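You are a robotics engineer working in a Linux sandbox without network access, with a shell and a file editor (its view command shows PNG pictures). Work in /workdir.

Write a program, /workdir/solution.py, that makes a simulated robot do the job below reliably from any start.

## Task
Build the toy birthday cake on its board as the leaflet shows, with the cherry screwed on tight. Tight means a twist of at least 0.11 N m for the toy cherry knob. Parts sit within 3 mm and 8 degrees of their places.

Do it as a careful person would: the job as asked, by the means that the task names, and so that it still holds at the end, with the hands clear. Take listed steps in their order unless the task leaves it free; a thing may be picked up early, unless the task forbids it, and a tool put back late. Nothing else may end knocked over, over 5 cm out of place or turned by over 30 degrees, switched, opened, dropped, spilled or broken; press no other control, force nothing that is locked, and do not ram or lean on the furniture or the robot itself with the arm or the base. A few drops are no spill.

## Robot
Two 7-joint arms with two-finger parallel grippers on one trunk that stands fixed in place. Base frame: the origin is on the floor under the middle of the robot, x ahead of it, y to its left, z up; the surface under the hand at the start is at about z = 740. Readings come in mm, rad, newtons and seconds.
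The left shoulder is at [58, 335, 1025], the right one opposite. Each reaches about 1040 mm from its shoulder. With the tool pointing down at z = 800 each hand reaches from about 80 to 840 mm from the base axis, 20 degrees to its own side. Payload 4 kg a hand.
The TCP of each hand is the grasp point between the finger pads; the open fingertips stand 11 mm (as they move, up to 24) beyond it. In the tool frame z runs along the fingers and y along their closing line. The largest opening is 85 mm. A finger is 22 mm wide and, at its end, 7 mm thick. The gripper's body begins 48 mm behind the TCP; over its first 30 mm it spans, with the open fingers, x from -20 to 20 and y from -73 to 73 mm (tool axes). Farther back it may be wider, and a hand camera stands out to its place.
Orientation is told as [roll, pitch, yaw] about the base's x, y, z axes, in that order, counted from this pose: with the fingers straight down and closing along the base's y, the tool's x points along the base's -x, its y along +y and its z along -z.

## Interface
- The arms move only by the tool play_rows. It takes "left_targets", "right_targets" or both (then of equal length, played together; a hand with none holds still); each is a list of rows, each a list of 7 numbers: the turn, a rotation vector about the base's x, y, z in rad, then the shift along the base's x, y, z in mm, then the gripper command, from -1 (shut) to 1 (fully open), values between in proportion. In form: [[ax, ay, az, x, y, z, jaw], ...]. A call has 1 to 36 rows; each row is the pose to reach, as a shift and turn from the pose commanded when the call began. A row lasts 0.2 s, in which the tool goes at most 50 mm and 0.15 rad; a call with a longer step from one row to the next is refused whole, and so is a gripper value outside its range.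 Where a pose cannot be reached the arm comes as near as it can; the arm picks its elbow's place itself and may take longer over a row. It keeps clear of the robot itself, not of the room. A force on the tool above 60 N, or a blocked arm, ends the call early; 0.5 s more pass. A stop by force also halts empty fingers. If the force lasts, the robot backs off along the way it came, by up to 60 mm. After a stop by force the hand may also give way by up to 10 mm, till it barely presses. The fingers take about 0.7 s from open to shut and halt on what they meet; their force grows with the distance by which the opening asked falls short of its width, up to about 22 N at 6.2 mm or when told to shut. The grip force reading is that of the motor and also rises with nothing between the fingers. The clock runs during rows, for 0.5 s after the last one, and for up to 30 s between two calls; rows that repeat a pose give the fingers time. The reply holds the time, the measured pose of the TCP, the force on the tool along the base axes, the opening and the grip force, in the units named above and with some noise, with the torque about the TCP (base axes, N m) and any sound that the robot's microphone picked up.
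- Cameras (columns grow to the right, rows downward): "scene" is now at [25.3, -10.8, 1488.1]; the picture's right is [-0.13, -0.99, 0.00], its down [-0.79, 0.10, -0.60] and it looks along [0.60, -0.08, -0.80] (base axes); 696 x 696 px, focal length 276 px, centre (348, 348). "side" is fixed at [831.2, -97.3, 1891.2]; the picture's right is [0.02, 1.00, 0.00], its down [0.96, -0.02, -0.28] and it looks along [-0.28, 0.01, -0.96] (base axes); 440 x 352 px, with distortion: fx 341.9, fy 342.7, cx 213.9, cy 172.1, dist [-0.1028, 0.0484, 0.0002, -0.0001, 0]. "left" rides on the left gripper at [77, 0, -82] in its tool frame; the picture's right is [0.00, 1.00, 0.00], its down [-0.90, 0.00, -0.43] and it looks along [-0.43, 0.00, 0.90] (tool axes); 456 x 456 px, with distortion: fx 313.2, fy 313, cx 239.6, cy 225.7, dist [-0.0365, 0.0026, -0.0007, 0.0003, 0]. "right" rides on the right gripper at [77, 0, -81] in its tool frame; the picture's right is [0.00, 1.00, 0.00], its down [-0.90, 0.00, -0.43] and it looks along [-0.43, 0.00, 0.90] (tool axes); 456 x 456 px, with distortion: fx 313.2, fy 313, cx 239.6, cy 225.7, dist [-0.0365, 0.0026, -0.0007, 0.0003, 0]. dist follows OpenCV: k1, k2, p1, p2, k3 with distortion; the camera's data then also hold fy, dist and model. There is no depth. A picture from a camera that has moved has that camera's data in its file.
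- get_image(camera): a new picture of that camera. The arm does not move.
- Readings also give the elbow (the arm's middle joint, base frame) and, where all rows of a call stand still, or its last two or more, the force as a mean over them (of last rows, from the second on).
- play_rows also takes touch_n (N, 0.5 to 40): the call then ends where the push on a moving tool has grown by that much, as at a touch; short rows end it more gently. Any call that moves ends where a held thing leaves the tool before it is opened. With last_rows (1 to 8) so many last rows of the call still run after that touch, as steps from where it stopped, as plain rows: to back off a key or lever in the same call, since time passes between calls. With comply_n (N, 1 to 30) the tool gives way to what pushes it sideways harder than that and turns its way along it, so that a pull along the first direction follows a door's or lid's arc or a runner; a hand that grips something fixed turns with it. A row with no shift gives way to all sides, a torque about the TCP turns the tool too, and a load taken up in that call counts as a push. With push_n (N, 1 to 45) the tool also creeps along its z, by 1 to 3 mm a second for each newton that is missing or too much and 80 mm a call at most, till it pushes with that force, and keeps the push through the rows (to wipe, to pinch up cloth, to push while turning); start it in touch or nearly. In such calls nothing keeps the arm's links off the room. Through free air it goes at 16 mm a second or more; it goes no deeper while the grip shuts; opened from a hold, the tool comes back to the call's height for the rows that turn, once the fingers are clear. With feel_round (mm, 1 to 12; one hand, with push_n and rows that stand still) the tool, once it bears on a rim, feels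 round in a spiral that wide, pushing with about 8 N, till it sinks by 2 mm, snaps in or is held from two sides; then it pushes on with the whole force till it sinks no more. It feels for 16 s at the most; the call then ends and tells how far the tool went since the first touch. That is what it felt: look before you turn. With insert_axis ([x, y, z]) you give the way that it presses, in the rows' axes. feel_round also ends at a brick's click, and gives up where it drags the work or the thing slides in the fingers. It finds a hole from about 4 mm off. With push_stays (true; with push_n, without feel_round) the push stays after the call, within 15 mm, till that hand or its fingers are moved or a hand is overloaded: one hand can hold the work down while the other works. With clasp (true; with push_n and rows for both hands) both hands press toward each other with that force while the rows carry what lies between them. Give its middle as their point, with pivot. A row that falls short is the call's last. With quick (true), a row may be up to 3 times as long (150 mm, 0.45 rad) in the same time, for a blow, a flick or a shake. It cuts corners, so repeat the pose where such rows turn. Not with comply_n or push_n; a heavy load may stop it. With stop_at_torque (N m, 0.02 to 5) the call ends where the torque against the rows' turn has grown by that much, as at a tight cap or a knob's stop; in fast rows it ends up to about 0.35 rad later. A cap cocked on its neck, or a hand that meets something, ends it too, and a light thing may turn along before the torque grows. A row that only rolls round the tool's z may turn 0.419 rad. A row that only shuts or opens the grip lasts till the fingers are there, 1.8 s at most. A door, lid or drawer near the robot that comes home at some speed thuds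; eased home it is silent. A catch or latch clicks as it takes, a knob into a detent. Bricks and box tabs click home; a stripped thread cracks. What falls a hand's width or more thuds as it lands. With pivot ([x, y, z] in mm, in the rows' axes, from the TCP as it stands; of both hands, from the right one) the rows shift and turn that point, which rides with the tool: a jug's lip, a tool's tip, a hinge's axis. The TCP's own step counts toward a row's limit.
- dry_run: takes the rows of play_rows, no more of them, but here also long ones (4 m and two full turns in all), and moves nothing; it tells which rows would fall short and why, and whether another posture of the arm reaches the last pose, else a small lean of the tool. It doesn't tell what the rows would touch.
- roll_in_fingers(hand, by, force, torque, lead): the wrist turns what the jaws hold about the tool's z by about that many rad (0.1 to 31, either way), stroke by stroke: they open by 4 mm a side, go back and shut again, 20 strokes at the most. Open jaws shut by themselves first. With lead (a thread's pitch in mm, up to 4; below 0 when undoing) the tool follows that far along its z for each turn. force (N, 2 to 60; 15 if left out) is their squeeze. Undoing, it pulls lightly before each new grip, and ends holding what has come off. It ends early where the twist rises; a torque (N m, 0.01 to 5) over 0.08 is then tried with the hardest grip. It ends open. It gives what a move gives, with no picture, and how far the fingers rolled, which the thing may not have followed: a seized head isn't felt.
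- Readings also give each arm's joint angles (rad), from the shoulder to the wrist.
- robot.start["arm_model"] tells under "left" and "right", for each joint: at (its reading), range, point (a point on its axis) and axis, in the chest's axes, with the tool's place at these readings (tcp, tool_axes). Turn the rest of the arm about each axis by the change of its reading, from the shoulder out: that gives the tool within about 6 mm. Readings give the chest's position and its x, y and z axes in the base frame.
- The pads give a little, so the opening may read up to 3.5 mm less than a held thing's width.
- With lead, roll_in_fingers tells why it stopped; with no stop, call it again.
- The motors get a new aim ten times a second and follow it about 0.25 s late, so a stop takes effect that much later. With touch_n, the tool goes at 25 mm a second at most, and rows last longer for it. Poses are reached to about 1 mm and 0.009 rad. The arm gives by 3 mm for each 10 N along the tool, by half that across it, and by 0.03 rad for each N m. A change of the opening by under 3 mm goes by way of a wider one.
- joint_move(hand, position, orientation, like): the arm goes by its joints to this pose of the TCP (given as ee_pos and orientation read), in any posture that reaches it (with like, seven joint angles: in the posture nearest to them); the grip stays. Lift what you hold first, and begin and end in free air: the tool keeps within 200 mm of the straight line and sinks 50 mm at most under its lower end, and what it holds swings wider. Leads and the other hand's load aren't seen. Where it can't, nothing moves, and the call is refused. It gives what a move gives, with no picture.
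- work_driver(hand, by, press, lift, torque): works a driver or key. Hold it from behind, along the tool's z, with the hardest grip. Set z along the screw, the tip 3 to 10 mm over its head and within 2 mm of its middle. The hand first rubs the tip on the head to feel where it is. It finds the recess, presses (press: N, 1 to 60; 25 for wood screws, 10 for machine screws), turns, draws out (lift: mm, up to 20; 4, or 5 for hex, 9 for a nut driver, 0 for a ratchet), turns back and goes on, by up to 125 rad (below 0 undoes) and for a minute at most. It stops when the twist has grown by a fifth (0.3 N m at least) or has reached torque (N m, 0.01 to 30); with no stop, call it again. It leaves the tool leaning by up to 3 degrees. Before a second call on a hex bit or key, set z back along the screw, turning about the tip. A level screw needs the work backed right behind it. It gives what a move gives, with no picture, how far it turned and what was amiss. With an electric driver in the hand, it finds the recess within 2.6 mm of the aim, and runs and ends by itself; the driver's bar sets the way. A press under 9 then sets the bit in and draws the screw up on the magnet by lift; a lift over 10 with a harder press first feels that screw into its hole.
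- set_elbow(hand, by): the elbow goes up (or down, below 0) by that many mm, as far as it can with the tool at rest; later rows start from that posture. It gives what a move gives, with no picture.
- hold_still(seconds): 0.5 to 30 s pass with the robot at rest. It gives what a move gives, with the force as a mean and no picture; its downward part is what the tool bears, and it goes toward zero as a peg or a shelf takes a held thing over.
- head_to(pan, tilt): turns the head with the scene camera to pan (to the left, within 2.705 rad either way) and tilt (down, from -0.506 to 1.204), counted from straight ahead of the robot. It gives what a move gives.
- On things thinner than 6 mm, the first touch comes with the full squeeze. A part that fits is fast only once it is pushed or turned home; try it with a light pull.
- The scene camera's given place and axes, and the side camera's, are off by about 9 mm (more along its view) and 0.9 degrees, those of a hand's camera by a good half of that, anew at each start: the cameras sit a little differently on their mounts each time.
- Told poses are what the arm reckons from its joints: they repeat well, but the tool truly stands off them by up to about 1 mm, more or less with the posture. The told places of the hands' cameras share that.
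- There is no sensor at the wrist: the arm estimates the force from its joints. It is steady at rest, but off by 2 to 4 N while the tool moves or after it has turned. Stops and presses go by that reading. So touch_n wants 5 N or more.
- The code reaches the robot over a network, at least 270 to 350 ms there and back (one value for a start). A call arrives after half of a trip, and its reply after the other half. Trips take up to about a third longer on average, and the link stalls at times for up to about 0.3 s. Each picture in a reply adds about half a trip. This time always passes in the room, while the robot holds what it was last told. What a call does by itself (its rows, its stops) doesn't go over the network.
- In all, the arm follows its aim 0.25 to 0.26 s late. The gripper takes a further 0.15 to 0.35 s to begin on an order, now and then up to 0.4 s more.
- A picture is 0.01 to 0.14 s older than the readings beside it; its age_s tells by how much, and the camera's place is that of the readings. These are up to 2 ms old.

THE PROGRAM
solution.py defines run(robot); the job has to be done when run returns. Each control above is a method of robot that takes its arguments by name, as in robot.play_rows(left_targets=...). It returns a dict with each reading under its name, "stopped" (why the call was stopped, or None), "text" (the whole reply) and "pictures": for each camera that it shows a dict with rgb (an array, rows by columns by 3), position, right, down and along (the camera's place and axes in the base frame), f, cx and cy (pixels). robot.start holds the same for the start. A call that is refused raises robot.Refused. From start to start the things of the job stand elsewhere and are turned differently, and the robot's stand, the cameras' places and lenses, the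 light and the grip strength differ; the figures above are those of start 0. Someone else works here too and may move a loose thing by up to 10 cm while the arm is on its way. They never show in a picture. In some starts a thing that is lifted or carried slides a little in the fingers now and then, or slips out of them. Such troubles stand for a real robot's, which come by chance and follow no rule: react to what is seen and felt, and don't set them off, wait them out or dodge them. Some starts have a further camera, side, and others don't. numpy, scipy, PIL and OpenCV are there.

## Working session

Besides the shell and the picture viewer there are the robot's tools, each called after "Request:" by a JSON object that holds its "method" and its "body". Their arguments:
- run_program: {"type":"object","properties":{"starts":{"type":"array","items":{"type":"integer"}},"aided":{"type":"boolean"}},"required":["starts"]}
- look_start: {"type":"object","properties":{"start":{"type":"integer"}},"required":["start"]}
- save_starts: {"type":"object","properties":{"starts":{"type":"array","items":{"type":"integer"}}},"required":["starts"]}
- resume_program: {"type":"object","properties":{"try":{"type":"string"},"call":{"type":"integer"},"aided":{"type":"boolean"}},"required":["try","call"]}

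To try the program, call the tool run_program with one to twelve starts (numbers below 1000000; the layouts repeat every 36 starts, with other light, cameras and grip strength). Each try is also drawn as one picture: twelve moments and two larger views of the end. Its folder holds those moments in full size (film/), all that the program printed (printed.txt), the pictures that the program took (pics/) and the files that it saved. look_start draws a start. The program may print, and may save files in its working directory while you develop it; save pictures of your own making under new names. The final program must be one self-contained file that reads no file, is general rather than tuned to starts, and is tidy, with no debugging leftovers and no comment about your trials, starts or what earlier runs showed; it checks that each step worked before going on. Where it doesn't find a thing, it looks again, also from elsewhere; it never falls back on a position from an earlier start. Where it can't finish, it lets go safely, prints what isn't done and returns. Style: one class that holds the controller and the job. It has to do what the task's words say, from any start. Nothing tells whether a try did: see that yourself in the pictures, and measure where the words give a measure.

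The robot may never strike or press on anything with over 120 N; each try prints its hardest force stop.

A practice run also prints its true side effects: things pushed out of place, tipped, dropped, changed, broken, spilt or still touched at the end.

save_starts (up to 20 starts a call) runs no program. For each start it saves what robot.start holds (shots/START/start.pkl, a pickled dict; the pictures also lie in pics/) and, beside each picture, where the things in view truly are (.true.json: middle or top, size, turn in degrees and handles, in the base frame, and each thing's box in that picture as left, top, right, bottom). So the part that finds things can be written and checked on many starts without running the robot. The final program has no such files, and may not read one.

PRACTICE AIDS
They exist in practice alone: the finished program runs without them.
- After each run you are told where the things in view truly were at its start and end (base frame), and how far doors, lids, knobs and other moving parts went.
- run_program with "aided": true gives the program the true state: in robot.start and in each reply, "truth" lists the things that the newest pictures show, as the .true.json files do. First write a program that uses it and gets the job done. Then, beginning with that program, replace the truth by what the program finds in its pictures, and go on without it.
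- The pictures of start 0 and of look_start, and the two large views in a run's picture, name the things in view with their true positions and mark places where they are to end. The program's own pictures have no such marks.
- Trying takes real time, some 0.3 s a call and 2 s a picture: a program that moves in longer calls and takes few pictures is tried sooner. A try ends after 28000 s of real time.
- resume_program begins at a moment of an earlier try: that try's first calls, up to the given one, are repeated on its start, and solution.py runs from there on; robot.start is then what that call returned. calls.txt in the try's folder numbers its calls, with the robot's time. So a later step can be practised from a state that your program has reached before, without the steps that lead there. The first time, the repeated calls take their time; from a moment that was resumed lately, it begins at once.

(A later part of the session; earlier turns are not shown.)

```bash
cd /workdir && cat src/b_vision.py
```

```text
# ---------------------------------------------------------------- pictures

def view_of(picture, gap=None):
    """A picture with its camera and its edges. gap: the opening of the hand that carries it."""
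    told = pose(picture["position"])
    axes = np.array([picture["right"], picture["down"], picture["along"]]).T
    told[:3, :3] = Rotation.from_matrix(axes).as_matrix()
    rgb = np.asarray(picture["rgb"], np.float32)
    view = Record(
        told=told, camera=told, tool=told @ inv(MOUNT), gap=gap, size=np.array(rgb.shape[1::-1]),
        focal=np.array([picture["f"], picture.get("fy", picture["f"])]),
        centre=np.array([picture["cx"], picture["cy"]]), lens=picture.get("dist", [0] * 5),
        rgb=cv2.GaussianBlur(rgb, (0, 0), 0.8), tone=cv2.GaussianBlur(np.sqrt(rgb + 10), (0, 0), 0.7),
        hand=np.zeros(rgb.shape[:2], bool))
    down, right = np.gradient(view.tone, axis=(0, 1))
    slopes = np.array([norm(np.float32(np.cos(a)) * right + np.float32(np.sin(a)) * down, axis=2)
                       for a in np.arange(8) * np.pi / 8])
    view.faint = 0.08 + 2 * float(np.median(slopes[0]))
    along = np.maximum(slopes - np.roll(slopes, 4, 0), 0) / (slopes + 2 * view.faint)
    view.edges = ndimage.gaussian_filter(along, (0, 1, 1))
    return view


def mount(view, fix):
    """Sets a hand camera's view right by how that camera truly sits."""
    view.camera = view.told @ fix
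    view.hand = grown(silhouette(view, finger_shapes(view.gap), view.tool), 3)
    return view


def project(view, points):
    local = (np.asarray(points) - view.camera[:3, 3]) @ view.camera[:3, :3]
    x, y = (local[..., k] / np.maximum(local[..., 2], 1) for k in (0, 1))
    k1, k2, p1, p2, k3 = view.lens
    r = np.minimum(x * x + y * y, 3)
    gain = 1 + r * (k1 + r * (k2 + r * k3)) + 2 * (p1 * y + p2 * x) * (r < 3)
    return np.stack([x * gain + p2 * r, y * gain + p1 * r], -1) * view.focal + view.centre


def at_height(view, pixel, z):
    """Where the ray through a pixel meets a level plane."""
    flat = (np.asarray(pixel) - view.centre) / view.focal
    ray = view.camera[:3, :3] @ np.r_[flat * (1 - view.lens[0] * (flat @ flat)), 1]
    return view.camera[:3, 3] + ray * (z - view.camera[2, 3]) / min(ray[2], -1e-3)


def scale_at(view, point):
    """Pixels to the mm at a point."""
    return view.focal[0] / max((point - view.camera[:3, 3]) @ view.camera[:3, 2], 1)


def in_frame(view, pixels):
    return ((pixels > 2) & (pixels < view.size - 3)).all(-1)


def read(image, pixels):
    at = np.clip(np.round(pixels), 0, np.array(image.shape[1::-1]) - 1).astype(int)
    return image[at[..., 1], at[..., 0]]


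def in_sight(view, pixels):
    return in_frame(view, pixels) & ~read(view.hand, pixels)


def grown(mask, pixels):
    disc = cv2.getStructuringElement(cv2.MORPH_ELLIPSE, (2 * pixels + 1,) * 2)
    return cv2.dilate(mask.astype(np.uint8), disc) > 0


def silhouette(view, shape, T):
    mask = np.zeros(view.hand.shape, np.uint8)
    for body in shape:
        pixels = np.clip(np.round(project(view, apply(T, body.corners))), -9000, 9000)
        cv2.fillConvexPoly(mask, cv2.convexHull(pixels.astype(np.int32)), 1)
    return mask > 0


def covered_by(view, things):
    return np.any([silhouette(view, shape, T) for shape, T in things], 0)


def hidden(body, points, eye):
    """Which points a convex body hides from the eye, all in the body's frame."""
    middle = body.corners.mean(0)
    near = np.flatnonzero(norm(np.cross(unit(points - eye), middle - eye), axis=1)
                          < norm(body.corners - middle, axis=1).max() * body.opaque)
    start = points[near] @ body.normals.T - body.offsets + 0.15
    end = eye @ body.normals.T - body.offsets + 0.15
    cut = start / np.where(abs(start - end) < 1e-9, 1e-9, start - end)
    enters = np.where(start > 0, np.where(end >= 0, 2, cut), 0).max(1)
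    leaves = np.where((end > 0) & (start <= 0), cut, 1).min(1)
    return np.isin(np.arange(len(points)), near[enters < leaves])


def outline(view, shape, T, others=(), held=False):
    """The edges of a shape that show in a view. others: the (shape, pose) pairs that may hide it."""
    eye = apply(inv(T), view.camera[:3, 3])
    points, steps = [], []
    for body in shape:
        facing = (body.faces * (eye - body.points)).sum(2) > 0
        shown = np.flatnonzero((facing[0] != facing[1]) | (body.crease & facing[0]))
        for other in shape:
            if other is not body and other.opaque:
                shown = shown[~hidden(other, body.points[shown], eye)]
        points.append(apply(T, body.points[shown]))
        steps.append(body.steps[shown] @ T[:3, :3].T)
    points, steps = np.concatenate(points), np.concatenate(steps)
    pixels = project(view, points)
    run = project(view, points + steps) - pixels
    lengths = norm(run, axis=1)
    shown = in_frame(view, pixels) if held else in_sight(view, pixels)
    for other, place in others:
        back = inv(place)
        for body in other:
            shown[shown] = ~hidden(body, apply(back, points[shown]), apply(back, view.camera[:3, 3]))
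    return Record(points=points[shown], pixels=pixels[shown], lengths=lengths[shown],
                  normals=unit(run[shown])[:, ::-1] * (1, -1),
                  share=lengths[shown].sum() / max(lengths.sum(), 1e-9))


def lattice(reaches, step):
    axes = [np.arange(-(reach // step), reach // step + 1) * step for reach in reaches]
    return np.stack(np.meshgrid(*axes, indexing="ij"), -1).reshape(-1, len(axes))


def slide(view, line, shifts):
    """For each shift, how well it lays an outline on the picture's edges."""
    some = slice(None, None, 1 + len(line.points) // 130)
    normals, lengths = line.normals[some], line.lengths[some]
    ways = np.round(np.arctan2(normals[:, 1], normals[:, 0]) * 8 / np.pi).astype(int) % 8
    at = np.clip(project(view, line.points[some] + shifts[:, None]) + 0.5, 0, view.size - 1).astype(int)
    return view.edges[ways, at[..., 1], at[..., 0]] @ lengths / max(lengths.sum(), 1)


def slid(view, shape, T, reach, others=()):
    """(how well, pose): a pose shifted level, by up to reach, to where it suits the edges best."""
    shifts = lattice((reach, reach, 0), 2 / scale_at(view, T[:3, 3]))
    fits = slide(view, outline(view, shape, T, others), shifts)
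    return fits.max(), nudged(T, shifts[fits.argmax()])


def match(view, line, reach):
    """Adds to an outline how far the nearest edge lies from each point and how plain it is."""
    across = np.arange(-reach - 0.5, reach + 0.6, 0.5)
    spots = (line.pixels[:, None] + line.normals[:, None] * across[:, None]).astype(np.float32)
    beside = (line.normals[:, None, ::-1] * (1, -1)).astype(np.float32)
    tones = sum(cv2.remap(view.tone, spots + k * beside, None, cv2.INTER_CUBIC,
                          borderMode=cv2.BORDER_REPLICATE) for k in (-1, 0, 1)) / 3
    slope = norm(tones[:, 2:] - tones[:, :-2], axis=2)
    before, here, after, across = slope[:, :-2], slope[:, 1:-1], slope[:, 2:], across[2:-2]
    peaks = np.where((here >= before) & (here > after), here, 0)
    best = np.arange(len(spots)), (np.sqrt(peaks) * np.exp(-2 * (across / reach) ** 2)).argmax(1)
    bend = np.minimum(before[best] - 2 * here[best] + after[best], -1e-6)
    line.misses = across[best[1]] + np.clip((before[best] - after[best]) / bend / 4, -0.25, 0.25)
    line.plain = peaks[best] ** 2 / (peaks[best] ** 2 + view.faint ** 2)
    line.weights = line.plain * np.minimum(line.lengths / 3, 1) / (1 + (4 * line.misses / reach) ** 2)
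    moved = project(view, line.points[:, None] + 0.01 * np.eye(3)) - line.pixels[:, None]
    line.pull = (moved * line.normals[:, None]).sum(2) / 0.01
    return line


def levers(line, frame):
    """How each matched point answers to the six small moves along and about a frame's axes."""
    arms = line.points - frame[:3, 3]
    return np.c_[line.pull @ frame[:3, :3], np.cross(arms, line.pull) @ frame[:3, :3]]


def doubts(x, y, z, roll, pitch, yaw):
    """How far, in mm and degrees, a fit may be expected to move a pose."""
    return np.array([x, y, z, roll * DEG, pitch * DEG, yaw * DEG]) + 1e-5


def fit(views, shape, T, doubt, others=(), reaches=(5, 4, 3, 2, 2), grip=None):
    """Moves a pose onto the pictures' edges. The doubt counts in base axes, or in a grip's frame.

    Gives the pose, the views that show it with their weights, the largest share of its outline
    that one of them shows, and the share of the outline that lies on edges.
    """
    total = np.zeros(6)
    for reach in reaches:
        lines = [(view, outline(view, shape, T, others, held=grip is not None)) for view in views]
        lines = [(view, match(view, line, reach)) for view, line in lines if len(line.points) >= 10]
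        if not lines:
            return Record(pose=T, views=[], seen=0.0, support=0.0)
        frame = pose(T[:3, 3]) if grip is None else grip
        J = np.concatenate([levers(line, frame) for _, line in lines])
        weights, misses = np.concatenate([(line.weights, line.misses) for _, line in lines], 1)
        step = np.linalg.solve(J.T * weights @ J + np.diag(doubt ** -2),
                               J.T @ (weights * misses) - total / doubt ** 2)
        total += step
        T = frame @ pose(step[:3], step[3:]) @ inv(frame) @ T
    found = Record(pose=T, views=[], weights=[], seen=max(line.share for _, line in lines))
    supports = []
    for view, line in lines:
        scale = scale_at(view, T[:3, 3])
        left = (line.misses - levers(line, frame) @ step) / (0.7 + 0.3 * scale)
        supports.append(np.average(line.plain * np.exp(-left ** 4), weights=line.lengths))
        found.views.append(view)
        found.weights.append(line.share ** 2 * scale * abs(unit(T[:3, 3] - view.camera[:3, 3])[2]))
    found.support = float(np.average(supports, weights=found.weights))
    return found


def turned_to_pegs(views, board):
    return max((board @ spin(yaw) for yaw in np.arange(-30, 30) * DEG), key=lambda T: sum(
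        slide(view, outline(view, PEGS, T), np.zeros((1, 3)))[0] for view in views))


def rough_mount(views):
    """The shift of a hand camera on its mount that lays the pads' outlines on edges."""
    fix = np.eye(4)
    for reaches, step in (((18, 18, 28), 1.4), ((2, 2, 3), 0.5)):
        shifts, fits = lattice(reaches, step), 0
        for view in views:
            view.camera = view.told @ fix
            line = outline(view, pads(view.gap), view.tool, held=True)
            fits = fits + slide(view, line, -shifts @ view.told[:3, :3].T)
        fix = fix @ pose(shifts[fits.argmax()])
    return fix


def calibrate(views, board):
    """How a hand camera truly sits on its mount, and the board's pose.

    The views show the board and the open fingers, the first of them from straight above.
    """
    fix = rough_mount(views)
    mount(views[0], fix)
    for reach, heights in ((50, (0,)), (8, range(-12, 13, 2))):
        _, board = max((slid(views[0], PLATE, raised(board, z), reach) for z in heights), key=first)
    loose = doubts(2, 2, 2, 1, 1, 1)
    shape = PLATE
    for turn in range(7):
        if turn == 3:
            shape, board = PLATE + PEGS, turned_to_pegs(views, board)
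        stiffness, push = np.diag(np.r_[doubts(5, 5, 5, 0, 0, 2), 2 * loose] ** -2), np.zeros(12)
        for view in views:
            mount(view, fix)
            for form, T, own, grip in ((shape, board, slid(view, PLATE, board, 10 - turn)[1], None),
                                       (pads(view.gap), view.tool, view.tool, view.tool)):
                own = fit([view], form, own, loose, reaches=(4, 3, 2, 2), grip=grip).pose
                line = match(view, outline(view, form, own, held=grip is not None), 2)
                offsets = line.pixels - project(view, apply(T @ inv(own), line.points))
                J = np.c_[levers(line, board) * (grip is None), -levers(line, view.camera)]
                stiffness += J.T * line.weights @ J
                push += J.T @ (line.weights * (line.misses + (offsets * line.normals).sum(1)))
        step = np.linalg.solve(stiffness, push)
        board, fix = board @ pose(step[:3], step[3:6]), fix @ pose(step[6:9], step[9:])
    support = min(fit([mount(view, fix)], PLATE, board, doubts(0, 0, 0, 0, 0, 0), reaches=(2,)).support
                  for view in views)
    return Record(fix=fix, board=board, support=support)


# ---------------------------------------------------------------- colours

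def tints(rgb):
    """Red and blue against green, as logarithms."""
    logs = np.log(rgb + 8)
    return logs[..., ::2] - logs[..., 1:2]


def table_tint(views, board):
    """The table's tint as one camera sees it."""
    spots = board[:3, 3] + lattice((250, 400, 0), 10) - (100, 0, 0)
    spots = spots[norm(spots - board[:3, 3], axis=1) > BOARD_RADIUS + 25]
    pixels = [project(view, spots) for view in views]
    return np.median(np.concatenate([tints(read(view.rgb, at[in_sight(view, at)]))
                                     for view, at in zip(views, pixels)]), 0)


def paint(view, table):
    """Tells of each pixel how far it has each colour, judged by the table's tint and brightness."""
    redder, bluer = np.moveaxis(tints(view.rgb) - table, 2, 0)
    blown = view.rgb[..., :2].min(2) > 247
    plain = (redder < 0.11) & (redder > -0.25) & (abs(bluer) < 0.3) & ~blown & ~view.hand
    light, weight = np.log(view.rgb + 8), plain.astype(np.float32) + 1e-3
    light -= (cv2.GaussianBlur(light * weight[..., None], (0, 0), 18)
              / cv2.GaussianBlur(weight, (0, 0), 18)[..., None])
    balanced = view.rgb * np.exp(0.3 * (table[0] - table[1]) * np.array([-1, 0, 1]))
    red, _, blue = np.moveaxis(balanced - balanced[..., 1:2], 2, 0) / (balanced.max(2) + 4)
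    hue, depth = np.arctan2(blue, red) / DEG, np.hypot(blue, red)
    dark = light[..., 0] < -0.05
    reddish = (hue > -14) & (hue < 70) & (depth > np.where(dark, 0.68, 0.13))
    pinkness = expit((hue - 6.5) / 2.5 - np.maximum(depth - 0.58, 0) / 0.04)
    colours = {
        "red": reddish * (1 - pinkness),
        "pink": reddish * pinkness,
        "blue": (blue > 0.04) & (blue - red > 0.14),
        "yellow": (hue > -125) & (hue < -35) & (depth > 0.2) & ~plain,
        "white": ((redder > 0.08) | blown) & (light[..., 1] > 0.03) & (depth < 0.3),
        "brown": ((redder > 0.11) & dark) | (light[..., 1] < -1.2)}
    colours["table"] = plain & (sum(colours.values()) == 0)
    view.colours = {name: mask * ~view.hand for name, mask in colours.items()}
    return view


# ---------------------------------------------------------------- finding parts

DOUBTFUL = 0.3
FIXED = doubts(0, 0, 0, 0, 0, 0)


def middle_of(kind, T):
    return apply(T, kind.middle)


def sighting(views, kind, T, doubt, others=(), reaches=(4, 3, 2, 2)):
    """A part's fit, with the belief (0 to 1) that its edges and colours give in it."""
    views = [view for view in views if in_frame(view, project(view, middle_of(kind, T)))]
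    found = fit(views, kind.shape, T, doubt, others, reaches)
    found.kind, shares = kind, []
    found.belief = found.likeness = found.empty = 0.0
    for view in found.views:
        scale, table = scale_at(view, T[:3, 3]), view.colours["table"]
        inside = silhouette(view, kind.shape[:1], found.pose)
        around = grown(inside, int(2 + 4 * scale)) & ~grown(inside, int(1 + 2 * scale))
        shares.append([image[mask].sum() / max((mask & ~view.hand).sum(), 1) for image, mask in
                       ((table, inside), (view.colours[kind.colour], inside), (table, around))])
    if shares:
        found.empty, coloured, clear = np.average(shares, 0, found.weights)
        if kind.shape is CANDLE:
            coloured, clear = 4 * coloured, 1
        found.likeness = found.support * (1 - found.empty) * min(1, coloured / 0.6) ** 0.4
        found.belief = found.likeness * min(1, clear / 0.35)
    return found


def resting_doubt(kind, T):
    if lean_of(T) > 45 * DEG and kind.shape is not SLICE:
        return doubts(3, 3, 1.5, 3, 3, 4)
    return doubts(3, 3, 1 if kind.shape is CANDLE else 0.15, 0, 0, 4 * (kind.step > 0))


def blobs(view, mask, table, least, most):
    """(pixel, radius in pixels) of a mask's round spots whose radii lie between so many mm."""
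    room = cv2.distanceTransform(mask.astype(np.uint8), cv2.DIST_L2, 5)
    smooth = cv2.GaussianBlur(room, (0, 0), 2)
    peaks = np.argwhere((smooth == ndimage.maximum_filter(smooth, 7)) & (room > 2))[:, ::-1]
    spots = []
    for pixel in peaks[np.argsort(-read(room, peaks))]:
        if all(norm(pixel - other) > 1.2 * radius for other, radius in spots):
            spots.append((pixel, read(room, pixel)))
    return [(pixel, radius) for pixel, radius in spots
            if least < radius / scale_at(view, at_height(view, pixel, table + 15)) < most]


def candidates(view, kind, table, others, lying):
    """Sightings in one view that may be parts of this kind, apart from the things known."""
    unknown = ~view.hand & ~grown(covered_by(view, others), 2)
    coloured = view.colours[kind.colour] * unknown
    rests = [raised(T, table) for T in (kind.rests if lying else kind.rests[:1])]
    if kind.shape is CANDLE:
        spots = blobs(view, grown(ndimage.uniform_filter(coloured * 1.0, 3) > 0.3, 5), table, 1, 22)
        rests[0] = raised(rests[0], RACK_FLOOR)
    else:
        girth = min(kind.radius, 26)
        spots = blobs(view, ~grown(~grown(~view.colours["table"] & unknown, 4), 4), table,
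                      0.55 * girth, 1.35 * girth + 6)
    for (pixel, radius), rest in product(spots, rests):
        spot = at_height(view, pixel, middle_of(kind, rest)[2])
        steepness = unit(view.camera[:3, 3] - spot)[2]
        if (WORK_X[0] < spot[0] < WORK_X[1] and abs(spot[1]) < WORK_Y and steepness > 0.45
                and read(coloured, pixel + lattice((0.7, 0.7), 0.1) * radius).mean() > 0.05):
            period = kind.step if lean_of(rest) < 45 * DEG else 2 * np.pi
            turned = [spin(yaw) @ rest for yaw in np.arange(0, period + 1e-3, 7.5 * DEG)]
            reach = 24 if kind.shape is CANDLE else 6 + kind.height / 8 + kind.radius / 8
            _, T = max((slid(view, kind.shape, nudged(T, spot - middle_of(kind, T)), reach)
                        for T in turned), key=first)
            found = sighting([view], kind, T, resting_doubt(kind, T), others)
            if found.seen > 0.5 and found.belief > 0.2:
                yield found


def coincide(a, b):
    way = middle_of(a.kind, a.pose) - middle_of(b.kind, b.pose)
    return norm(way[:2]) < 8 + min(a.kind.radius, 20) + min(b.kind.radius, 20)


def find_parts(views, names, table, others, lying):
    """A sighting, or None, for each name: together, the reading of the views that is most believed."""
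    sightings = []
    for name in dict.fromkeys(names):
        kind, tried = KINDS[name], []
        singles = [found for view in views
                   for found in candidates(view, kind, table, others, lying or kind.shape is BERRY)]
        for T in (found.pose for found in sorted(singles, key=lambda found: -found.belief)):
            if all(abs(apply(T, kind.cloud) - apply(A, kind.cloud)).max() > 3 for A in tried):
                tried.append(T)
                sightings.append(sighting(views, kind, T, resting_doubt(kind, T), others))
    spots = []
    for found in sorted(sightings, key=lambda found: -found.belief):
        spot = next((spot for spot in spots if coincide(found, spot[0])), [])
        spots += [] if spot else [spot]
        spot.append(found)
    nothing = Record(belief=DOUBTFUL)
    choices = [[next((found for found in spot if found.kind is KINDS[name]), nothing)
                for spot in spots + [[]] * len(names)] for name in names]
    _, columns = linear_sum_assignment([[-found.belief ** 2 for found in row] for row in choices])
    return [None if row[k] is nothing else row[k] for row, k in zip(choices, columns)]
```

```bash
cd /workdir && cat src/c_plan.py dbg.py
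```

```text
# ---------------------------------------------------------------- the room

def clutter_of(views, table, known, candles):
    """Points on whatever else stands on the table, and the spots where the table is bare.

    Such things are taken to rise from their near edge as steeply as the leaflet does.
    """
    xs, ys = np.arange(350, 1100, 10), np.arange(-750, 751, 10)
    cells = np.stack(np.meshgrid(xs, ys, [table], indexing="ij"), -1)[:, :, 0]
    bare, covered = np.zeros((2, len(xs), len(ys)), bool)
    for view in views:
        pixels = project(view, cells)
        other = ~view.colours["table"]
        bare |= in_sight(view, pixels) & ~read(grown(other, 3), pixels)
        covered |= in_sight(view, pixels) & read(other & ~grown(covered_by(view, known), 6), pixels)
    covered = ndimage.binary_opening(covered & ~bare, np.ones((3, 3)))
    run = np.zeros(covered.shape)
    for k in range(1, len(xs)):
        run[k] = (run[k - 1] + 10) * (covered[k] | ((run[k - 1] > 60) & ~bare[k]))
    heights = np.minimum(260, 1.75 * run)
    for T in candles:
        rack = norm(cells[..., :2] - T[:2, 3], axis=2) < 75
        heights[rack] = RACK_TOP * (heights[rack] > 0)
    lowest = ndimage.minimum_filter(heights, 3)
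    points = [cells[(heights >= z) & (lowest < z + 10)] + z * UP for z in range(10, 261, 10)]
    return np.concatenate(points), cells[bare]


def near(points, spot, reach):
    return points[(abs(points[:, :2] - spot[:2]) < reach).all(1)]


# ---------------------------------------------------------------- paths and grasps

def glide(hand, A, B, step, turn=0.13):
    """Poses from A to B in steps of at most so much, turning the way that the wrist allows."""
    leans = [unit(np.cross(T[:3, 2], UP)) * lean_of(T @ DOWNWARD) for T in (A, B)]
    yaws = [yaw_of(pose(turn=-lean) @ T @ DOWNWARD) for lean, T in zip(leans, (A, B))]
    joints = posture(hand, B) - posture(hand, A)
    swing = -SIDE[hand] * (joints[0] + joints[6] + joints[4] * np.cos(posture(hand, B)[5]))
    swing += wrap(yaws[1] - yaws[0] - swing)
    shift, lean = (B - A)[:3, 3], leans[1] - leans[0]
    count = int(max(norm(shift) / step, np.hypot(swing, 1.3 * norm(lean)) / turn)) + 1
    return [pose(A[:3, 3] + s * shift, leans[0] + s * lean) @ spin(yaws[0] + s * swing) @ DOWNWARD
            for s in np.arange(1, count + 1) / count]


def approach_of(T):
    """The way out of a grasp: upward, but within the plane of the pads."""
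    return unit(UP - T[2, 1] * T[:3, 1])


def effort(hand, T, gap, lift, obstacles):
    """What speaks against working at a tool pose: the arm's strain, its lean and want of room."""
    cost = strain(hand, T)
    if cost < np.inf:
        cost = (cost + strain(hand, raised(T, lift))) / 2 + (lean_of(T @ DOWNWARD) / (35 * DEG)) ** 2
    if cost < np.inf:
        floor = min(hand_bottom(T, gap), pad_bottom(T, gap)) - 1
        room = hand_clearance(T, gap, obstacles[obstacles[:, 2] > floor])
        cost += (max(9 - room, 0) / 4) ** 2 + 30 * (room < 0)
    return cost


def pad_bottom(T, gap):
    corners = [(x, y, fingertip(gap) - 4.6) for x in (-6.4, 6.4) for y in (-gap / 2 - 7, gap / 2 + 7)]
    return apply(T, corners)[:, 2].min() - 4.6


def grasps(kind, T, table, obstacles, placing):
    """The ways in which either hand can hold a part that has this pose, each with its cost."""
    obstacles, ways = near(obstacles, T[:3, 3], 230), []
    for (number, grip), tilt in product(enumerate(kind.grips), np.arange(-105, 106, 7.5) * DEG):
        if placing and not (grip.places and abs(tilt) < kind.most_tilt):
            continue
        yaws = np.arange(24) * 15 * DEG if grip.line is None else grip.line + np.array([90, 270]) * DEG
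        middle = (*grip.at, grip.height + 6.4 * (abs(np.cos(tilt)) + abs(np.sin(tilt))) + 4.6)
        gap = grip.width + (LET_GO if placing else ROUND_PART)
        for yaw in yaws:
            tool = T @ tool_pose(middle, yaw, tilt) @ pose((0, 0, 11 - fingertip(grip.width)))
            if tool[2, 2] > -0.45 or abs(tool[2, 1]) > (0.2 if grip.line is None else 0.55):
                continue
            tool = nudged(tool, approach_of(tool) * max(table + 1.5 - pad_bottom(tool, grip.width), 0))
            for hand in SIDE:
                cost = effort(hand, tool, gap, kind.entry + 20 if placing else 50, obstacles)
                if cost < np.inf and hand_bottom(tool, gap) > table + 4:
                    alike = round(yaw / DEG) % round(kind.step / DEG or 1)
                    ways.append(Record(hand=hand, grip=grip, tool=tool, key=(hand, number, tilt, alike),
                                       cost=cost + grip.cost + 5 * abs(tool[2, 1]),
                                       roll=posture(hand, tool)[6]))
    return ways


def cheapest(takings, settings):
    """(cost, taking) of the best pair of grasps that hold the part in the same way."""
    by_key = {}
    for setting in settings:
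        by_key.setdefault(setting.key, []).append(setting)
    return min(((a.cost + b.cost + 0.15 * abs(a.roll - b.roll), a)
                for a in takings for b in by_key.get(a.key, ())), key=first, default=(np.inf, None))


def leaflet():
    """The parts in the leaflet's order, each with its seat on the board and the part it goes onto."""
    parts = []

    def add(name, seat, host=None):
        parts.append(Record(name=name, kind=KINDS[name], seat=seat, host=host,
                            pose=None, last_seen=None, placed=False))
        return parts[-1]

    chocolate = [add("chocolate slice", slot) for slot in SLOTS[0::2]]
    pink = [add("pink slice", slot) for slot in SLOTS[1::2]]
    core, level = add("core", pose(BOARD_TOP * UP)), BOARD_TOP + TIER
    for name in ("sponge disc", "jam disc", "cream disc", "sponge disc", "icing disc", "cherry"):
        level += add(name, pose(level * UP), core).kind.height
    for name, hosts in (("berry", chocolate), ("candle", pink)):
        for host in hosts:
            add(name, raised(host.seat, TIER - PIN), host)
    return parts


import pickle as _pickle, time as _time
np.set_printoptions(suppress=True, precision=1, linewidth=200)
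_D = Record(log=None, n=0, states=0, t=_time.time())
def log(*a):
    if _D.log is None: _D.log = open('log.txt', 'w')
    print(*a, file=_D.log, flush=True)
def dbg_move(s, hand, n, options):
    r = s.reading; aim, tool = s.aim[hand], s.tool(hand)
    extra = [x for x in r['text'].split('\n') if not x.startswith(('left_', 'right_', 'clock', 'chest', 'head', 'left joints', 'right joints'))]
    log('      .', r['clock'], hand[0], n, aim[:3, 3], 'e', (tool - aim)[:3, 3], 'F', np.array(r[hand + '_ft_force']), 'Tz', r[hand + '_ft_torque'][2], 'gap', r[hand + '_finger_gap'], *options.values(), *['>> ' + x[:150] for x in extra])
def dbg_view(s, hand):
    p = s.robot.get_image(camera=hand)["pictures"][hand]
    v = view_of(p, s.gap(hand)); _D.n += 1; v.name = 'p%d' % _D.n
    log('      pic', v.name, hand, s.gap(hand))
    return v
def dbg_draw(v, *items):
    im = cv2.resize((255 * (np.clip(v.tone ** 2 - 10, 0, 255) / 255) ** .7).astype('u1')[..., ::-1], None, fx=2, fy=2, interpolation=cv2.INTER_CUBIC)
    for sh, T in items:
        for p in outline(v, sh, T, held=True).pixels: cv2.circle(im, tuple(int(x) for x in (p + .5) * 2), 2, (0, 255, 0), -1)
    cv2.imwrite(v.name + '.jpg', im)
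def dbg_state(s):
    _D.states += 1
    log('      state', _D.states, 'wall %d cpu %d' % (_time.time() - _D.t, _time.process_time()))
    idx = lambda p: [i for i, q in enumerate(s.parts) if q is p][0]
    d = {k: v for k, v in vars(s).items() if k not in ('robot', 'reading', 'parts', 'hold')}
    d['parts'] = [(p.pose, p.placed) for p in s.parts]; d['clock'] = s.reading['clock']
    _D.all = getattr(_D, 'all', []) + [_pickle.loads(_pickle.dumps(d))]
    for o in _D.all[1:]: o['clutter'], o['bare'] = _D.all[0]['clutter'], _D.all[0]['bare']
    _pickle.dump(_D.all, open('states.pkl', 'wb'))
```

```bash
cd /workdir && head -400 src/d_job.py
```

```text
# ---------------------------------------------------------------- the job

class CakeBuilder:
    """Finds the parts and sets them into the cake one by one, checking each."""

    def __init__(self, robot):
        self.robot = robot
        self.reading = robot.start
        self.aim = {hand: self.tool(hand) for hand in SIDE}
        self.opening = dict.fromkeys(SIDE, FULL_GAP)
        self.table = 740.0
        self.fix, self.tint = {}, {}
        self.board = self.hold = self.working = None
        self.clutter = self.bare = np.zeros((0, 3))
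        self.parts = leaflet()
        self.tight = False

    def run(self):
        try:
            self.survey()
            for part in self.parts:
                self.install(part)
        except (RuntimeError, self.robot.Refused) as trouble:
            print("Stopped:", trouble)
        self.withdraw()
        missing = [part.name for part in self.parts if not part.placed]
        missing += [] if self.tight else ["screwing the cherry tight"]
        print("Not done: " + ", ".join(missing) if missing else "The cake is built and the cherry is tight.")

    def withdraw(self):
        """Sets down whatever is held and takes the hands clear."""
        try:
            if self.hold:
                self.put_aside()
            self.change_hands(None)
        except (RuntimeError, self.robot.Refused) as trouble:
            print("Could not take the hands clear:", trouble)

    # ------------------------------------------------------------ moving

    def tool(self, hand):
        turn = Rotation.from_euler("xyz", self.reading[hand + "_orientation"]).as_rotvec()
        return pose(self.reading[hand + "_ee_pos"], turn) @ DOWNWARD

    def gap(self, hand):
        return self.reading[hand + "_finger_gap"]

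    def play(self, hand, path, touching=False, **options):
        """Leads the tool through these poses. False if it was stopped or fell short."""
        jaw = float(np.clip(2 * self.opening[hand] / FULL_GAP - 1, -1, 1))
        while path:
            start, rows = self.aim[hand], []
            while path and len(rows) < 36 and (not rows or norm(rows[-1][:3]) < 2.6):
                self.aim[hand], path = path[0], path[1:]
                row = np.r_[turn_between(start, self.aim[hand]), (self.aim[hand] - start)[:3, 3], jaw]
                rows.append(row.tolist())
            self.reading = self.robot.play_rows(**{hand + "_targets": rows}, **options)
            aim, tool = self.aim[hand], self.tool(hand)
            dbg_move(self, hand, len(rows), options)  # dbg
            if self.reading["stopped"] or "out of reach" in self.reading["text"]:
                self.aim[hand] = tool
                return False
        if not touching:
            # Rows count from the pose last commanded, which the readings tell only with some scatter.
            off = (tool - aim)[:3, 3]
            trust = 0.35 if norm(off) < 1.2 else 0.9
            self.aim[hand] = nudged(aim, trust * off, trust * turn_between(aim, tool))
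        return True

    def move(self, hand, T, step=15, **options):
        return self.play(hand, glide(hand, self.aim[hand], T, step), **options)

    def set_jaws(self, hand, opening):
        self.opening[hand] = opening
        self.play(hand, [self.aim[hand]] * 2, touching=True)

    def swing(self, hand, T):
        """Moves by the joints, into the posture with the elbow up."""
        angles = Rotation.from_matrix((T @ DOWNWARD)[:3, :3]).as_euler("xyz")
        self.reading = self.robot.joint_move(hand=hand, position=T[:3, 3].tolist(),
                                             orientation=angles.tolist(), like=posture(hand, T).tolist())
        self.aim[hand] = self.tool(hand)
        log("  swing", hand, T[:3, 3], (self.tool(hand) - T)[:3, 3], self.reading["stopped"])  # dbg

    def aloft(self, hand, T, height):
        """T, raised to at least that height over the table."""
        return within_reach(hand, raised(T, max(self.table + height - T[2, 3], 0)))

    def room_at(self, T, gap, obstacles):
        """How far the hand, and what it holds, stay from the obstacles."""
        obstacles = near(obstacles, T[:3, 3], 250)
        room = hand_clearance(T, gap, obstacles)
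        if self.hold:
            load = apply(T @ self.hold.pose, self.hold.part.kind.cloud)
            low, high = load.min(0), load.max(0)
            below = near(obstacles, (low + high) / 2, (high - low)[:2] / 2 + 20)
            room = min(room, low[2] - below[:, 2].max(initial=self.table + 70) - 5)
        return room

    def route(self, hand, T):
        """A level path, high enough to clear everything, from over the tool to over T."""
        A, obstacles, routes = self.aim[hand], self.obstacles(), []
        lowest = max(min(A[2, 3], T[2, 3]) - self.table, 100 if self.hold else 150)
        for height in np.arange(lowest, max(lowest + 1, 340), 20):
            start, end = self.aloft(hand, A, height), self.aloft(hand, T, height)
            straight = [start] + glide(hand, start, end, 30)
            for bow in (0, min(apart(A, T) / 4, 90)):
                path = [within_reach(hand, nudged(P, (-bow * np.sin(np.pi * k / (len(straight) - 1)), 0, 0)))
                        for k, P in enumerate(straight)]
                routes.append((min(self.room_at(P, self.gap(hand), obstacles) for P in path), path))
                if routes[-1][0] > 20:
                    return path
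        return max(routes, key=first)[1]

    def travel(self, hand, T, opening=None):
        """Goes up, across and down to T. The jaws take the opening at the top of the way."""
        self.change_hands(hand)
        path = self.route(hand, T)
        arrived = self.play(hand, glide(hand, self.aim[hand], path[0], 25) + path)
        astray = wrap(self.reading[hand + "_joint angles"] - posture(hand, path[-1]))
        if self.hold and not self.still_held():
            return
        if not arrived or abs(astray).max() > 0.6:
            self.move(hand, self.aloft(hand, self.aim[hand], 280), 25)
            self.swing(hand, self.aloft(hand, T, 280))
        self.opening[hand] = opening or self.opening[hand]
        self.play(hand, glide(hand, self.aim[hand], T, 20) + [T] * (3 if opening else 1))

    def change_hands(self, hand):
        """Lets this hand be the only one over the table."""
        if self.working not in (None, hand):
            self.travel(self.working, PARKED[self.working])
        self.working = hand

    # ------------------------------------------------------------ looking

    def picture(self, hand):
        return dbg_view(self, hand)  # dbg
        return view_of(self.robot.get_image(camera=hand)["pictures"][hand], self.gap(hand))

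    def look(self, hand):
        return paint(mount(self.picture(hand), self.fix[hand]), self.tint[hand])

    def look_from(self, hand, T):
        self.travel(hand, within_reach(hand, T), FULL_GAP)
        return self.look(hand) if hand in self.tint else self.picture(hand)

    def known(self, *but):
        """(shape, pose) of the board and of the parts whose places are known."""
        things = [(PLATE[:1], self.board)]
        if self.hold:
            self.hold.part.pose = self.tool(self.hold.hand) @ self.hold.pose
        return things + [(part.kind.shape, part.pose) for part in self.parts
                         if part.pose is not None and not any(part is other for other in but)]

    def obstacles(self, but=None):
        but = self.hold.part if self.hold else but
        clouds = [apply(part.pose, part.kind.cloud) for part in self.parts
                  if part.pose is not None and part is not but]
        return np.concatenate(clouds + [self.clutter, apply(self.board, BOARD_CLOUD)])

    def spot_board(self, pan):
        """The board's place, roughly, from the head: a wooden round with a bluish ring."""
        self.reading = self.robot.head_to(pan=pan, tilt=0.9)
        view = view_of(self.robot.get_image(camera="scene")["pictures"]["scene"])
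        warmth = np.log((view.rgb[..., 0] + 8) / (view.rgb[..., 2] + 8))
        spots = lattice((280, 450, 0), 4) + (620, 0, self.table + BOARD_TOP)
        inner, ring, outer, beyond = (read(warmth, project(view, spots[:, None] + circle(radius, 0, 24)))
                                      for radius in (62, 82.5, 102, 135))
        fits = np.clip(np.minimum(inner, outer) - ring, -0.3, 0.3) + np.clip(outer - beyond, -0.3, 0.3)
        return spin(30 * DEG, spots[fits.sum(1).argmax()] - BOARD_TOP * UP)

    def settle_camera(self, hand):
        """Learns from the board how a hand's camera sits and how it renders colours."""
        for pan in (0.3, -0.3, None):
            top, away = apply(self.board, BOARD_TOP * UP), bearing(hand, self.board[:3, 3])
            views = [self.look_from(hand, viewpoint(top, distance, away + yaw * DEG, tilt * DEG))
                     for distance, yaw, tilt in ((270, -60, 15), (330, 180, -25), (270, 60, 15))]
            found = calibrate([views[1], views[0], views[2]], self.board)
            log("calibrated", hand, found.support, found.board[:3, 3], yaw_of(found.board) / DEG, found.fix[:3, 3])  # dbg
            if found.support > 0.45:
                self.fix[hand], self.board, self.table = found.fix, found.board, found.board[2, 3]
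                self.tint[hand] = table_tint(views, self.board)
                return [paint(view, self.tint[hand]) for view in views]
            if pan is not None:
                self.change_hands(None)
                self.board = self.spot_board(pan)
        raise RuntimeError("the board was not found")

    def scan(self, hand, shift=0):
        """Views of a hand's half of the table."""
        for x, y, yaw, tilt, distance in SCAN:
            target = np.array([x, SIDE[hand] * (y + shift) + 0.6 * self.board[1, 3], self.table])
            yield self.look_from(hand, viewpoint(target, distance, SIDE[hand] * yaw * DEG, tilt * DEG))

    def survey(self):
        for hand in SIDE:
            self.swing(hand, PARKED[hand])
        self.board = self.spot_board(0)
        views = []
        for hand in SIDE:
            views += self.settle_camera(hand)
            views += self.scan(hand)
        self.recognise(views, lying=False)
        self.clutter, self.bare = clutter_of(
            views, self.table, self.known(), [T for shape, T in self.known() if shape is CANDLE])
        dbg_state(self)  # dbg

    def recognise(self, views, lying=True):
        """Looks in these views for all the parts whose places are not known."""
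        lost = [part for part in self.parts if part.pose is None]
        for part, found in zip(lost, find_parts(views, [part.name for part in lost],
                                                self.table, self.known(), lying)):
            part.pose = found and found.pose
            log("  found", part.name, *([round(found.belief, 2), len(found.views), part.pose[:3, 3], round(lean_of(part.pose) / DEG)] if found else ["NONE"]))  # dbg

    def lose(self, part):
        log("  LOST", part.name, part.pose[:3, 3])  # dbg
        part.last_seen, part.pose, part.placed = part.pose[:3, 3], None, False

    def overlook(self, spot, distance, turn):
        """A view of a spot, by the nearer hand, from the side given by turn."""
        hand = "left" if spot[1] > 0 else "right"
        ways = [viewpoint(spot, distance, bearing(hand, spot) + np.pi + turn, tilt * DEG)
                for tilt in (-10, -25, -40)]
        return self.look_from(hand, min(ways, key=lambda T: apart(T, within_reach(hand, T))))

    def search(self, part):
        """Looks for a part round where it was last seen, and then all over the table."""
        def looks():
            if part.last_seen is not None:
                spot = np.r_[part.last_seen[:2], self.table]
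                yield [self.overlook(spot, 370, turn) for turn in (-0.9, 0.9)]
            for shift, hand in product((-70, 70), SIDE):
                yield list(self.scan(hand, shift))

        for views in looks():
            self.recognise(views)
            if part.pose is not None:
                return
        raise RuntimeError(f"a {part.name} was not found")

    def confirm(self, part, view):
        """Checks the loose parts in a view. True if this one, and all round it, are where they were."""
        for other in self.parts:
            if other.pose is not None and not other.placed and other is not part:
                found = sighting([view], other.kind, other.pose, FIXED, self.known(other), (2,))
                if found.seen > 0.7 and found.empty > 0.6:
                    self.lose(other)
                    self.search(other)
                    return False
        others = self.known(part)
        found = max((sighting([view], part.kind, T, resting_doubt(part.kind, T), others, (5, 4, 3, 2, 2))
                     for T in (part.pose, slid(view, part.kind.shape, part.pose, 10, others)[1])),
                    key=lambda found: found.support)
        log("  confirm", view.name, "sup %.2f bel %.2f seen %.2f" % (found.support, found.belief, found.seen), (found.pose - part.pose)[:3, 3])  # dbg
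        dbg_draw(view, (part.kind.shape, found.pose))  # dbg
        if found.support * (1 - found.empty) < DOUBTFUL:
            self.lose(part)
            return False
        part.pose = found.pose
        return True

    def follow_board(self, view, reach=0):
        """Updates the board's pose, and that of the parts on it. False if it isn't seen there."""
        others = self.known()[1:]
        guess = slid(view, PLATE, self.board, reach)[1]
        found = fit([view], PLATE + PEGS, guess, doubts(1, 1, 0.15, 0, 0, 0.1), others)
        log("  board", view.name, "sup %.2f seen %.2f" % (found.support, found.seen), (found.pose - self.board)[:3, 3])  # dbg
        if found.support < 0.35:
            return False
        for part in self.parts:
            if part.placed:
                part.pose = found.pose @ inv(self.board) @ part.pose
        self.board = found.pose
        return True

    # ------------------------------------------------------------ taking a part

    def install(self, part):
        log("=====", part.name, self.reading["clock"])  # dbg
        dbg_state(self)  # dbg
        for _ in range(10):
            if part.pose is None:
                self.search(part)
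            taking, stopover = self.plan(part)
            if not self.take(part, taking):
                continue
            if stopover is not None:
                self.put_aside(stopover)
            elif self.insert(part) and self.seated(part, taking.hand):
                return
        raise RuntimeError(f"a {part.name} could not be set in its place")

    def free_spots(self, part):
        """A few spots with room round them where both hands can work."""
        spots = self.bare[(self.bare[:, 0] > 370) & (self.bare[:, 0] < 640)]
        room = cKDTree(self.obstacles(part)[:, :2]).query(spots[:, :2])[0]
        worth, chosen = np.minimum(room, 85) - 0.07 * abs(spots[:, 1]), []
        for spot in spots[np.argsort(-worth)[:400]]:
            if len(chosen) < 4 and all(norm(spot - other) > 90 for other in chosen):
                chosen.append(np.r_[spot[:2], self.table])
        return chosen

    def plan(self, part):
        """How to take a part, and where to put it for a new grasp if no one grasp will do."""
        kind, obstacles = part.kind, self.obstacles(part)
        takings = grasps(kind, part.pose, self.table, obstacles, False)
        settings = grasps(kind, self.goal(part), self.table, obstacles, True)
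        plans = [(*cheapest(takings, settings), None)]
        upright = lean_of(part.pose) < 45 * DEG
        bother = 12 if upright and kind.entry == PIN else 6
        if plans[0][0] > bother + (1 if upright else 6):
            rest = np.eye(4) if upright else nudged(part.pose, -np.r_[middle_of(kind, part.pose)[:2], self.table])
            yaws = np.arange(0, kind.step + 1e-3 if upright else 6.28, 40 * DEG)
            for spot, yaw in product(self.free_spots(part), yaws):
                stopover = spin(yaw, spot) @ rest
                there = grasps(kind, stopover, self.table, obstacles, False)
                cost, taking = cheapest(takings, there)
                plans.append((cost + bother + cheapest(there, settings)[0], taking, stopover))
        cost, taking, stopover = min(plans, key=first)
        if taking is None or cost == np.inf:
            raise RuntimeError(f"a {part.name} lies out of reach")
        log("  plan %.1f (direct %.1f)" % (cost, plans[0][0]), taking.key[:2], round(taking.key[2] / DEG), part.pose[:3, 3], "pick %.1f" % taking.cost, "" if stopover is None else ("RELAY", stopover[:3, 3]))  # dbg
        return taking, stopover

    def hover(self, hand, T):
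        """The lowest pose over T at which the jaws can open wide for a look."""
        obstacles = near(self.obstacles(), T[:3, 3], 250)
        ways = [within_reach(hand, nudged(T, lift * approach_of(T))) for lift in range(50, 160, 15)]
        return next((P for P in ways if hand_clearance(P, FULL_GAP, obstacles) > 10), ways[-1])

    def take(self, part, taking):
        """Looks at a part afresh, grips it and lifts it. True if it is in the hand."""
        hand, width, planned = taking.hand, taking.grip.width, part.pose
        self.travel(hand, self.hover(hand, taking.tool), FULL_GAP)
        if not self.confirm(part, self.look(hand)):
            return False
        T = part.pose @ inv(planned) @ taking.tool
        T = raised(T, max(self.table + 1.5 - pad_bottom(T, width), 0))
        above = nudged(T, 50 * approach_of(T))
        self.opening[hand] = width + ROUND_PART
        self.play(hand, [self.aim[hand]] + glide(hand, self.aim[hand], above, 20))
        if self.move(hand, T, 5, touch_n=8) or norm((self.tool(hand) - T)[:3, 3]) < 2:
            self.set_jaws(hand, width - 10)
            if abs(self.gap(hand) - width + 1) < 4:
                held = inv(self.tool(hand)) @ part.pose
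                held[1, 3] = (inv(T) @ part.pose)[1, 3]
                self.hold = Record(hand=hand, part=part, width=width, pose=held)
                self.play(hand, glide(hand, self.aim[hand], raised(self.aim[hand], 18), 6)
                          + glide(hand, raised(self.aim[hand], 18), raised(T, 50), 16))
                return self.still_held()
            self.set_jaws(hand, width + ROUND_PART)
        log("  MISSED")  # dbg
        self.move(hand, above)
        return False

    def still_held(self):
        """False, and the part is given up for lost, once the jaws have closed on nothing."""
        hold = self.hold
        if hold and self.reading["stopped"]:
            self.reading = self.robot.hold_still(seconds=0.5)
        if hold and self.gap(hold.hand) < hold.width - 7:
            hold.part.pose, self.hold = self.tool(hold.hand) @ hold.pose, None
            log("  DROPPED")  # dbg
            self.lose(hold.part)
        return self.hold is not None

    def gauge_hold(self, view):
        """Updates from a view how the part sits in the fingers, where it may have slid."""
        hold = self.hold
        shape, T = hold.part.kind.shape, view.tool @ hold.pose
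        grip = view.tool @ pose((0, 0, fingertip(hold.width) - 8))
        firm = fit([view], shape, T, doubts(1.5, 0.3, 0.2, 0, 0.3, 1), grip=grip)
        shifts, guesses = lattice((10, 0, 14), 0.7) @ grip[:3, :3].T, []
        for pitch in np.arange(-30, 31, 5) * DEG:
            turned = nudged(T, turn=pitch * grip[:3, 1], about=grip[:3, 3])
            fits = slide(view, outline(view, shape, turned, held=True), shifts)
            guesses.append((fits.max(), nudged(turned, shifts[fits.argmax()])))
        starts = [firm.pose] + [guess for _, guess in sorted(guesses, key=first)[-3:]]
        slipped = max((fit([view], shape, start, doubts(3, 0.3, 3, 0, 5, 1), grip=grip) for start in starts),
                      key=lambda found: found.support)
        found = slipped if slipped.support > firm.support + 0.08 else firm
        log("  hold", *["%.2f %s %.1f" % (f.support, (inv(view.tool) @ f.pose - hold.pose)[:3, 3].round(1), turn_between(T, f.pose) @ grip[:3, 1] / DEG) for f in (firm, slipped)], "SLIPPED" * (found is slipped))  # dbg
        dbg_draw(view, (shape, found.pose), (PLATE + PEGS, self.board))  # dbg
        hold.pose = inv(view.tool) @ found.pose

    # ------------------------------------------------------------ setting a part

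    def goal(self, part):
        """Where a part belongs: its seat, centred on the part that it goes onto."""
        T = self.board @ part.seat
        if part.host is not None:
            T[:2, 3] = part.host.pose[:2, 3]
        return T

    def setting(self, goal, lift):
        """(cost, tool pose) of the best way to bring the held part to a goal or to a like pose."""
```

```bash
cd /workdir && tail -n +401 src/d_job.py
```

```text
        hold, obstacles = self.hold, near(self.obstacles(), goal[:3, 3], 230)
        step = (hold.part.kind.step or 7.5 * DEG) if lean_of(goal) < 45 * DEG else 2 * np.pi
        roll = posture(hold.hand, self.aim[hold.hand])[6]
        ways = [goal @ spin(yaw) @ inv(hold.pose) for yaw in np.arange(0, 6.28, step)]
        return min(((effort(hold.hand, T, hold.width + LET_GO, lift, obstacles)
                     + 0.15 * abs(posture(hold.hand, T)[6] - roll)
                     - (apart(T, self.aim[hold.hand]) < 30 and abs(posture(hold.hand, T)[6] - roll) < 0.07)
                     + 100 * (hand_bottom(T, hold.width) < self.table + 3), T) for T in ways), key=first)

    def let_go(self):
        hand, part = self.hold.hand, self.hold.part
        part.pose, opening, self.hold = self.tool(hand) @ self.hold.pose, self.hold.width + LET_GO, None
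        self.set_jaws(hand, opening)

    def put_aside(self, goal=None):
        """Sets the held part down on the table: at the goal, or else at the best free spot."""
        hand, part = self.hold.hand, self.hold.part
        goals = [goal] if goal is not None else [
            spin(yaw * DEG, spot) @ rest
            for spot in self.free_spots(part) for yaw in range(0, 360, 45) for rest in part.kind.rests]
        (cost, T), goal = min(((self.setting(goal, 30), goal) for goal in goals), key=lambda way: way[0][0])
        self.travel(hand, raised(T, 30))
        if not self.still_held():
            return
        grasp = self.hold.pose
        self.gauge_hold(self.look(hand))
        T = T @ grasp @ inv(self.hold.pose)
        self.move(hand, raised(T, 20))
        if not self.move(hand, T, 4, touch_n=6):
            self.move(hand, raised(self.aim[hand], -min(2.5, self.aim[hand][2, 3] - T[2, 3])), 2, touching=True)
        if self.still_held():
            self.let_go()
            self.move(hand, nudged(self.aim[hand], 50 * approach_of(T)))

    def line_up(self, part):
        """Brings the held part over its place and looks. The tool pose that seats it, or None."""
        hand, lift = self.hold.hand, part.kind.entry + 18
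        for _ in range(4):
            cost, T = self.setting(self.goal(part), lift)
            log("  setting %.1f" % cost)  # dbg
            if cost > 45:
                break
            if apart(T, self.aim[hand]) < 30 and norm(turn_between(T, self.aim[hand])) < 0.3:
                self.play(hand, glide(hand, self.aim[hand], raised(T, lift), 10) + [raised(T, lift)])
            else:
                self.travel(hand, raised(T, lift))
            if not self.still_held():
                return None
            view = self.look(hand)
            self.gauge_hold(view)
            if not self.follow_board(view):
                self.travel(hand, self.aloft(hand, self.aim[hand], 300))
                self.follow_board(self.look(hand), 120)
                continue
            if part.host is not None:
                self.refit(part.host, view)
            T = self.setting(self.goal(part), lift)[1]
            if norm((raised(T, lift) - view.tool)[:3, 3]) < 6 and norm(turn_between(T, view.tool)) < 6 * DEG:
                return T
        self.put_aside()
        return None

    def refit(self, part, view):
        """Updates the pose of a part in the cake, within the play that it has there."""
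        found = fit([view], part.kind.shape, part.pose, doubts(0.4, 0.4, 0, 0, 0, 1.5),
                    self.known(part), (4, 3, 2, 2))
        log("  host sup %.2f seen %.2f" % (found.support, found.seen), (found.pose - self.board @ part.seat)[:3, 3])  # dbg
        if found.support > 0.35 and apart(found.pose, self.board @ part.seat) < 2.5:
            part.pose = found.pose

    def insert(self, part):
        """Lowers the held part into its place, backing off where it snags. True once it is let go there."""
        hand, entry = self.hold.hand, part.kind.entry
        floor = THREAD if part.kind.shape is CHERRY else 0
        for offset in [(0, 0, 0)] * 2 + list(circle(1.4, 0, 5)):
            T = self.line_up(part)
            if T is None:
                return False
            T = nudged(T, offset)
            self.move(hand, raised(T, entry + 5))
            for force in (7, 12):
                if self.move(hand, raised(T, floor + 1), 4, touch_n=force, touching=True):
                    break
            left = self.tool(hand)[2, 3] - T[2, 3] - floor
            log("  left %.1f" % left, "SNAG" * (left >= 4.5))  # dbg
            if not self.still_held():
                return False
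            if left < 4.5:
                self.move(hand, raised(T, floor - 1), 2, touching=True)
                self.let_go()
                return True
            self.move(hand, raised(self.aim[hand], entry + 10 - left), 8)
        self.put_aside()
        return False

    def seated(self, part, hand):
        """Checks by a look that a part which was let go sits in its place."""
        if part.kind.shape is CHERRY:
            self.screw(part, hand)
        above = self.hover(hand, self.aim[hand])
        self.move(hand, above)
        self.set_jaws(hand, FULL_GAP)
        view, others, goal = self.look(hand), self.known(part), self.goal(part)
        home = sighting([view], part.kind, goal, doubts(0.7, 0.7, 0.1, 0, 0, 2), others)
        free = max((sighting([view], part.kind, raised(goal, z), doubts(2, 2, 4, 4, 4, 4), others)
                    for z in (0, 6, 12)), key=lambda found: found.support)
        log("  seated", view.name, *["sup %.2f bel %.2f seen %.2f %s lean %.1f |" % (f.support, f.likeness, f.seen, (f.pose - goal)[:3, 3].round(1), lean_of(f.pose) / DEG) for f in (home, free)])  # dbg
        dbg_draw(view, (part.kind.shape, home.pose))  # dbg
        astray = norm((free.pose - goal)[:3, 3]) > 3 or lean_of(free.pose) > 8 * DEG
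        if astray and free.support > home.support + 0.2:
            part.pose = free.pose
        elif home.likeness < 0.08:
            self.lose(part)
        else:
            part.pose, part.placed = home.pose, True
        return part.placed

    # ------------------------------------------------------------ the cherry

    def twist(self, hand):
        self.reading = self.robot.hold_still(seconds=0.5)
        return self.reading[hand + "_ft_torque"][2]

    def screw(self, cherry, hand):
        """Turns the cherry down the stud, stroke by stroke, until it bears the twist asked for."""
        grip = cherry.kind.grips[0]
        away, height = bearing(hand, cherry.pose[:3, 3]), THREAD

        def holding(yaw, height):
            lift = height + grip.height + 1 + fingertip(grip.width)
            return tool_pose(apply(self.goal(cherry), lift * UP), away + np.pi + yaw)

        for _ in range(24):
            self.opening[hand] = grip.width + ROUND_PART
            self.play(hand, glide(hand, self.aim[hand], holding(STROKE / 2, height), 10))
            view, goal = self.look(hand), self.goal(cherry)
            found = max((fit([view], CHERRY, raised(goal, z), doubts(0.4, 0.4, 3, 0, 0, 0), grip=goal)
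                         for z in (0, 3, THREAD)), key=lambda found: found.support)
            height = found.pose[2, 3] - goal[2, 3]
            log("  cherry", view.name, "sup %.2f" % found.support, (found.pose - goal)[:3, 3])  # dbg
            if found.support < DOUBTFUL:
                return
            self.set_jaws(hand, grip.width - 10)
            turns = np.linspace(0, STROKE, 31 if height > 2 else 46)[1:]
            path = [holding(STROKE / 2 - turn, max(height - 0.4 - PITCH * turn / (2 * np.pi), -0.5))
                    for turn in turns]
            if self.play(hand, path, touching=True, stop_at_torque=0.4 if height > 2 else 0.2) and height > 2:
                self.set_jaws(hand, grip.width + ROUND_PART)
                continue
            gripped = self.twist(hand)
            self.set_jaws(hand, grip.width + ROUND_PART)
            borne = gripped - self.twist(hand)
            log("  borne %.2f" % borne)  # dbg
            if borne > 1.25 * TIGHT and height < 2:
                # The twist has turned the core to the end of its play, so both are turned back a little.
                self.set_jaws(hand, grip.width - 10)
                self.move(hand, nudged(self.aim[hand], turn=4 * DEG * UP), touching=True)
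                self.set_jaws(hand, grip.width + ROUND_PART)
                self.tight = True
                return
        raise RuntimeError("the cherry did not come tight")


def run(robot):
    CakeBuilder(robot).run()
```

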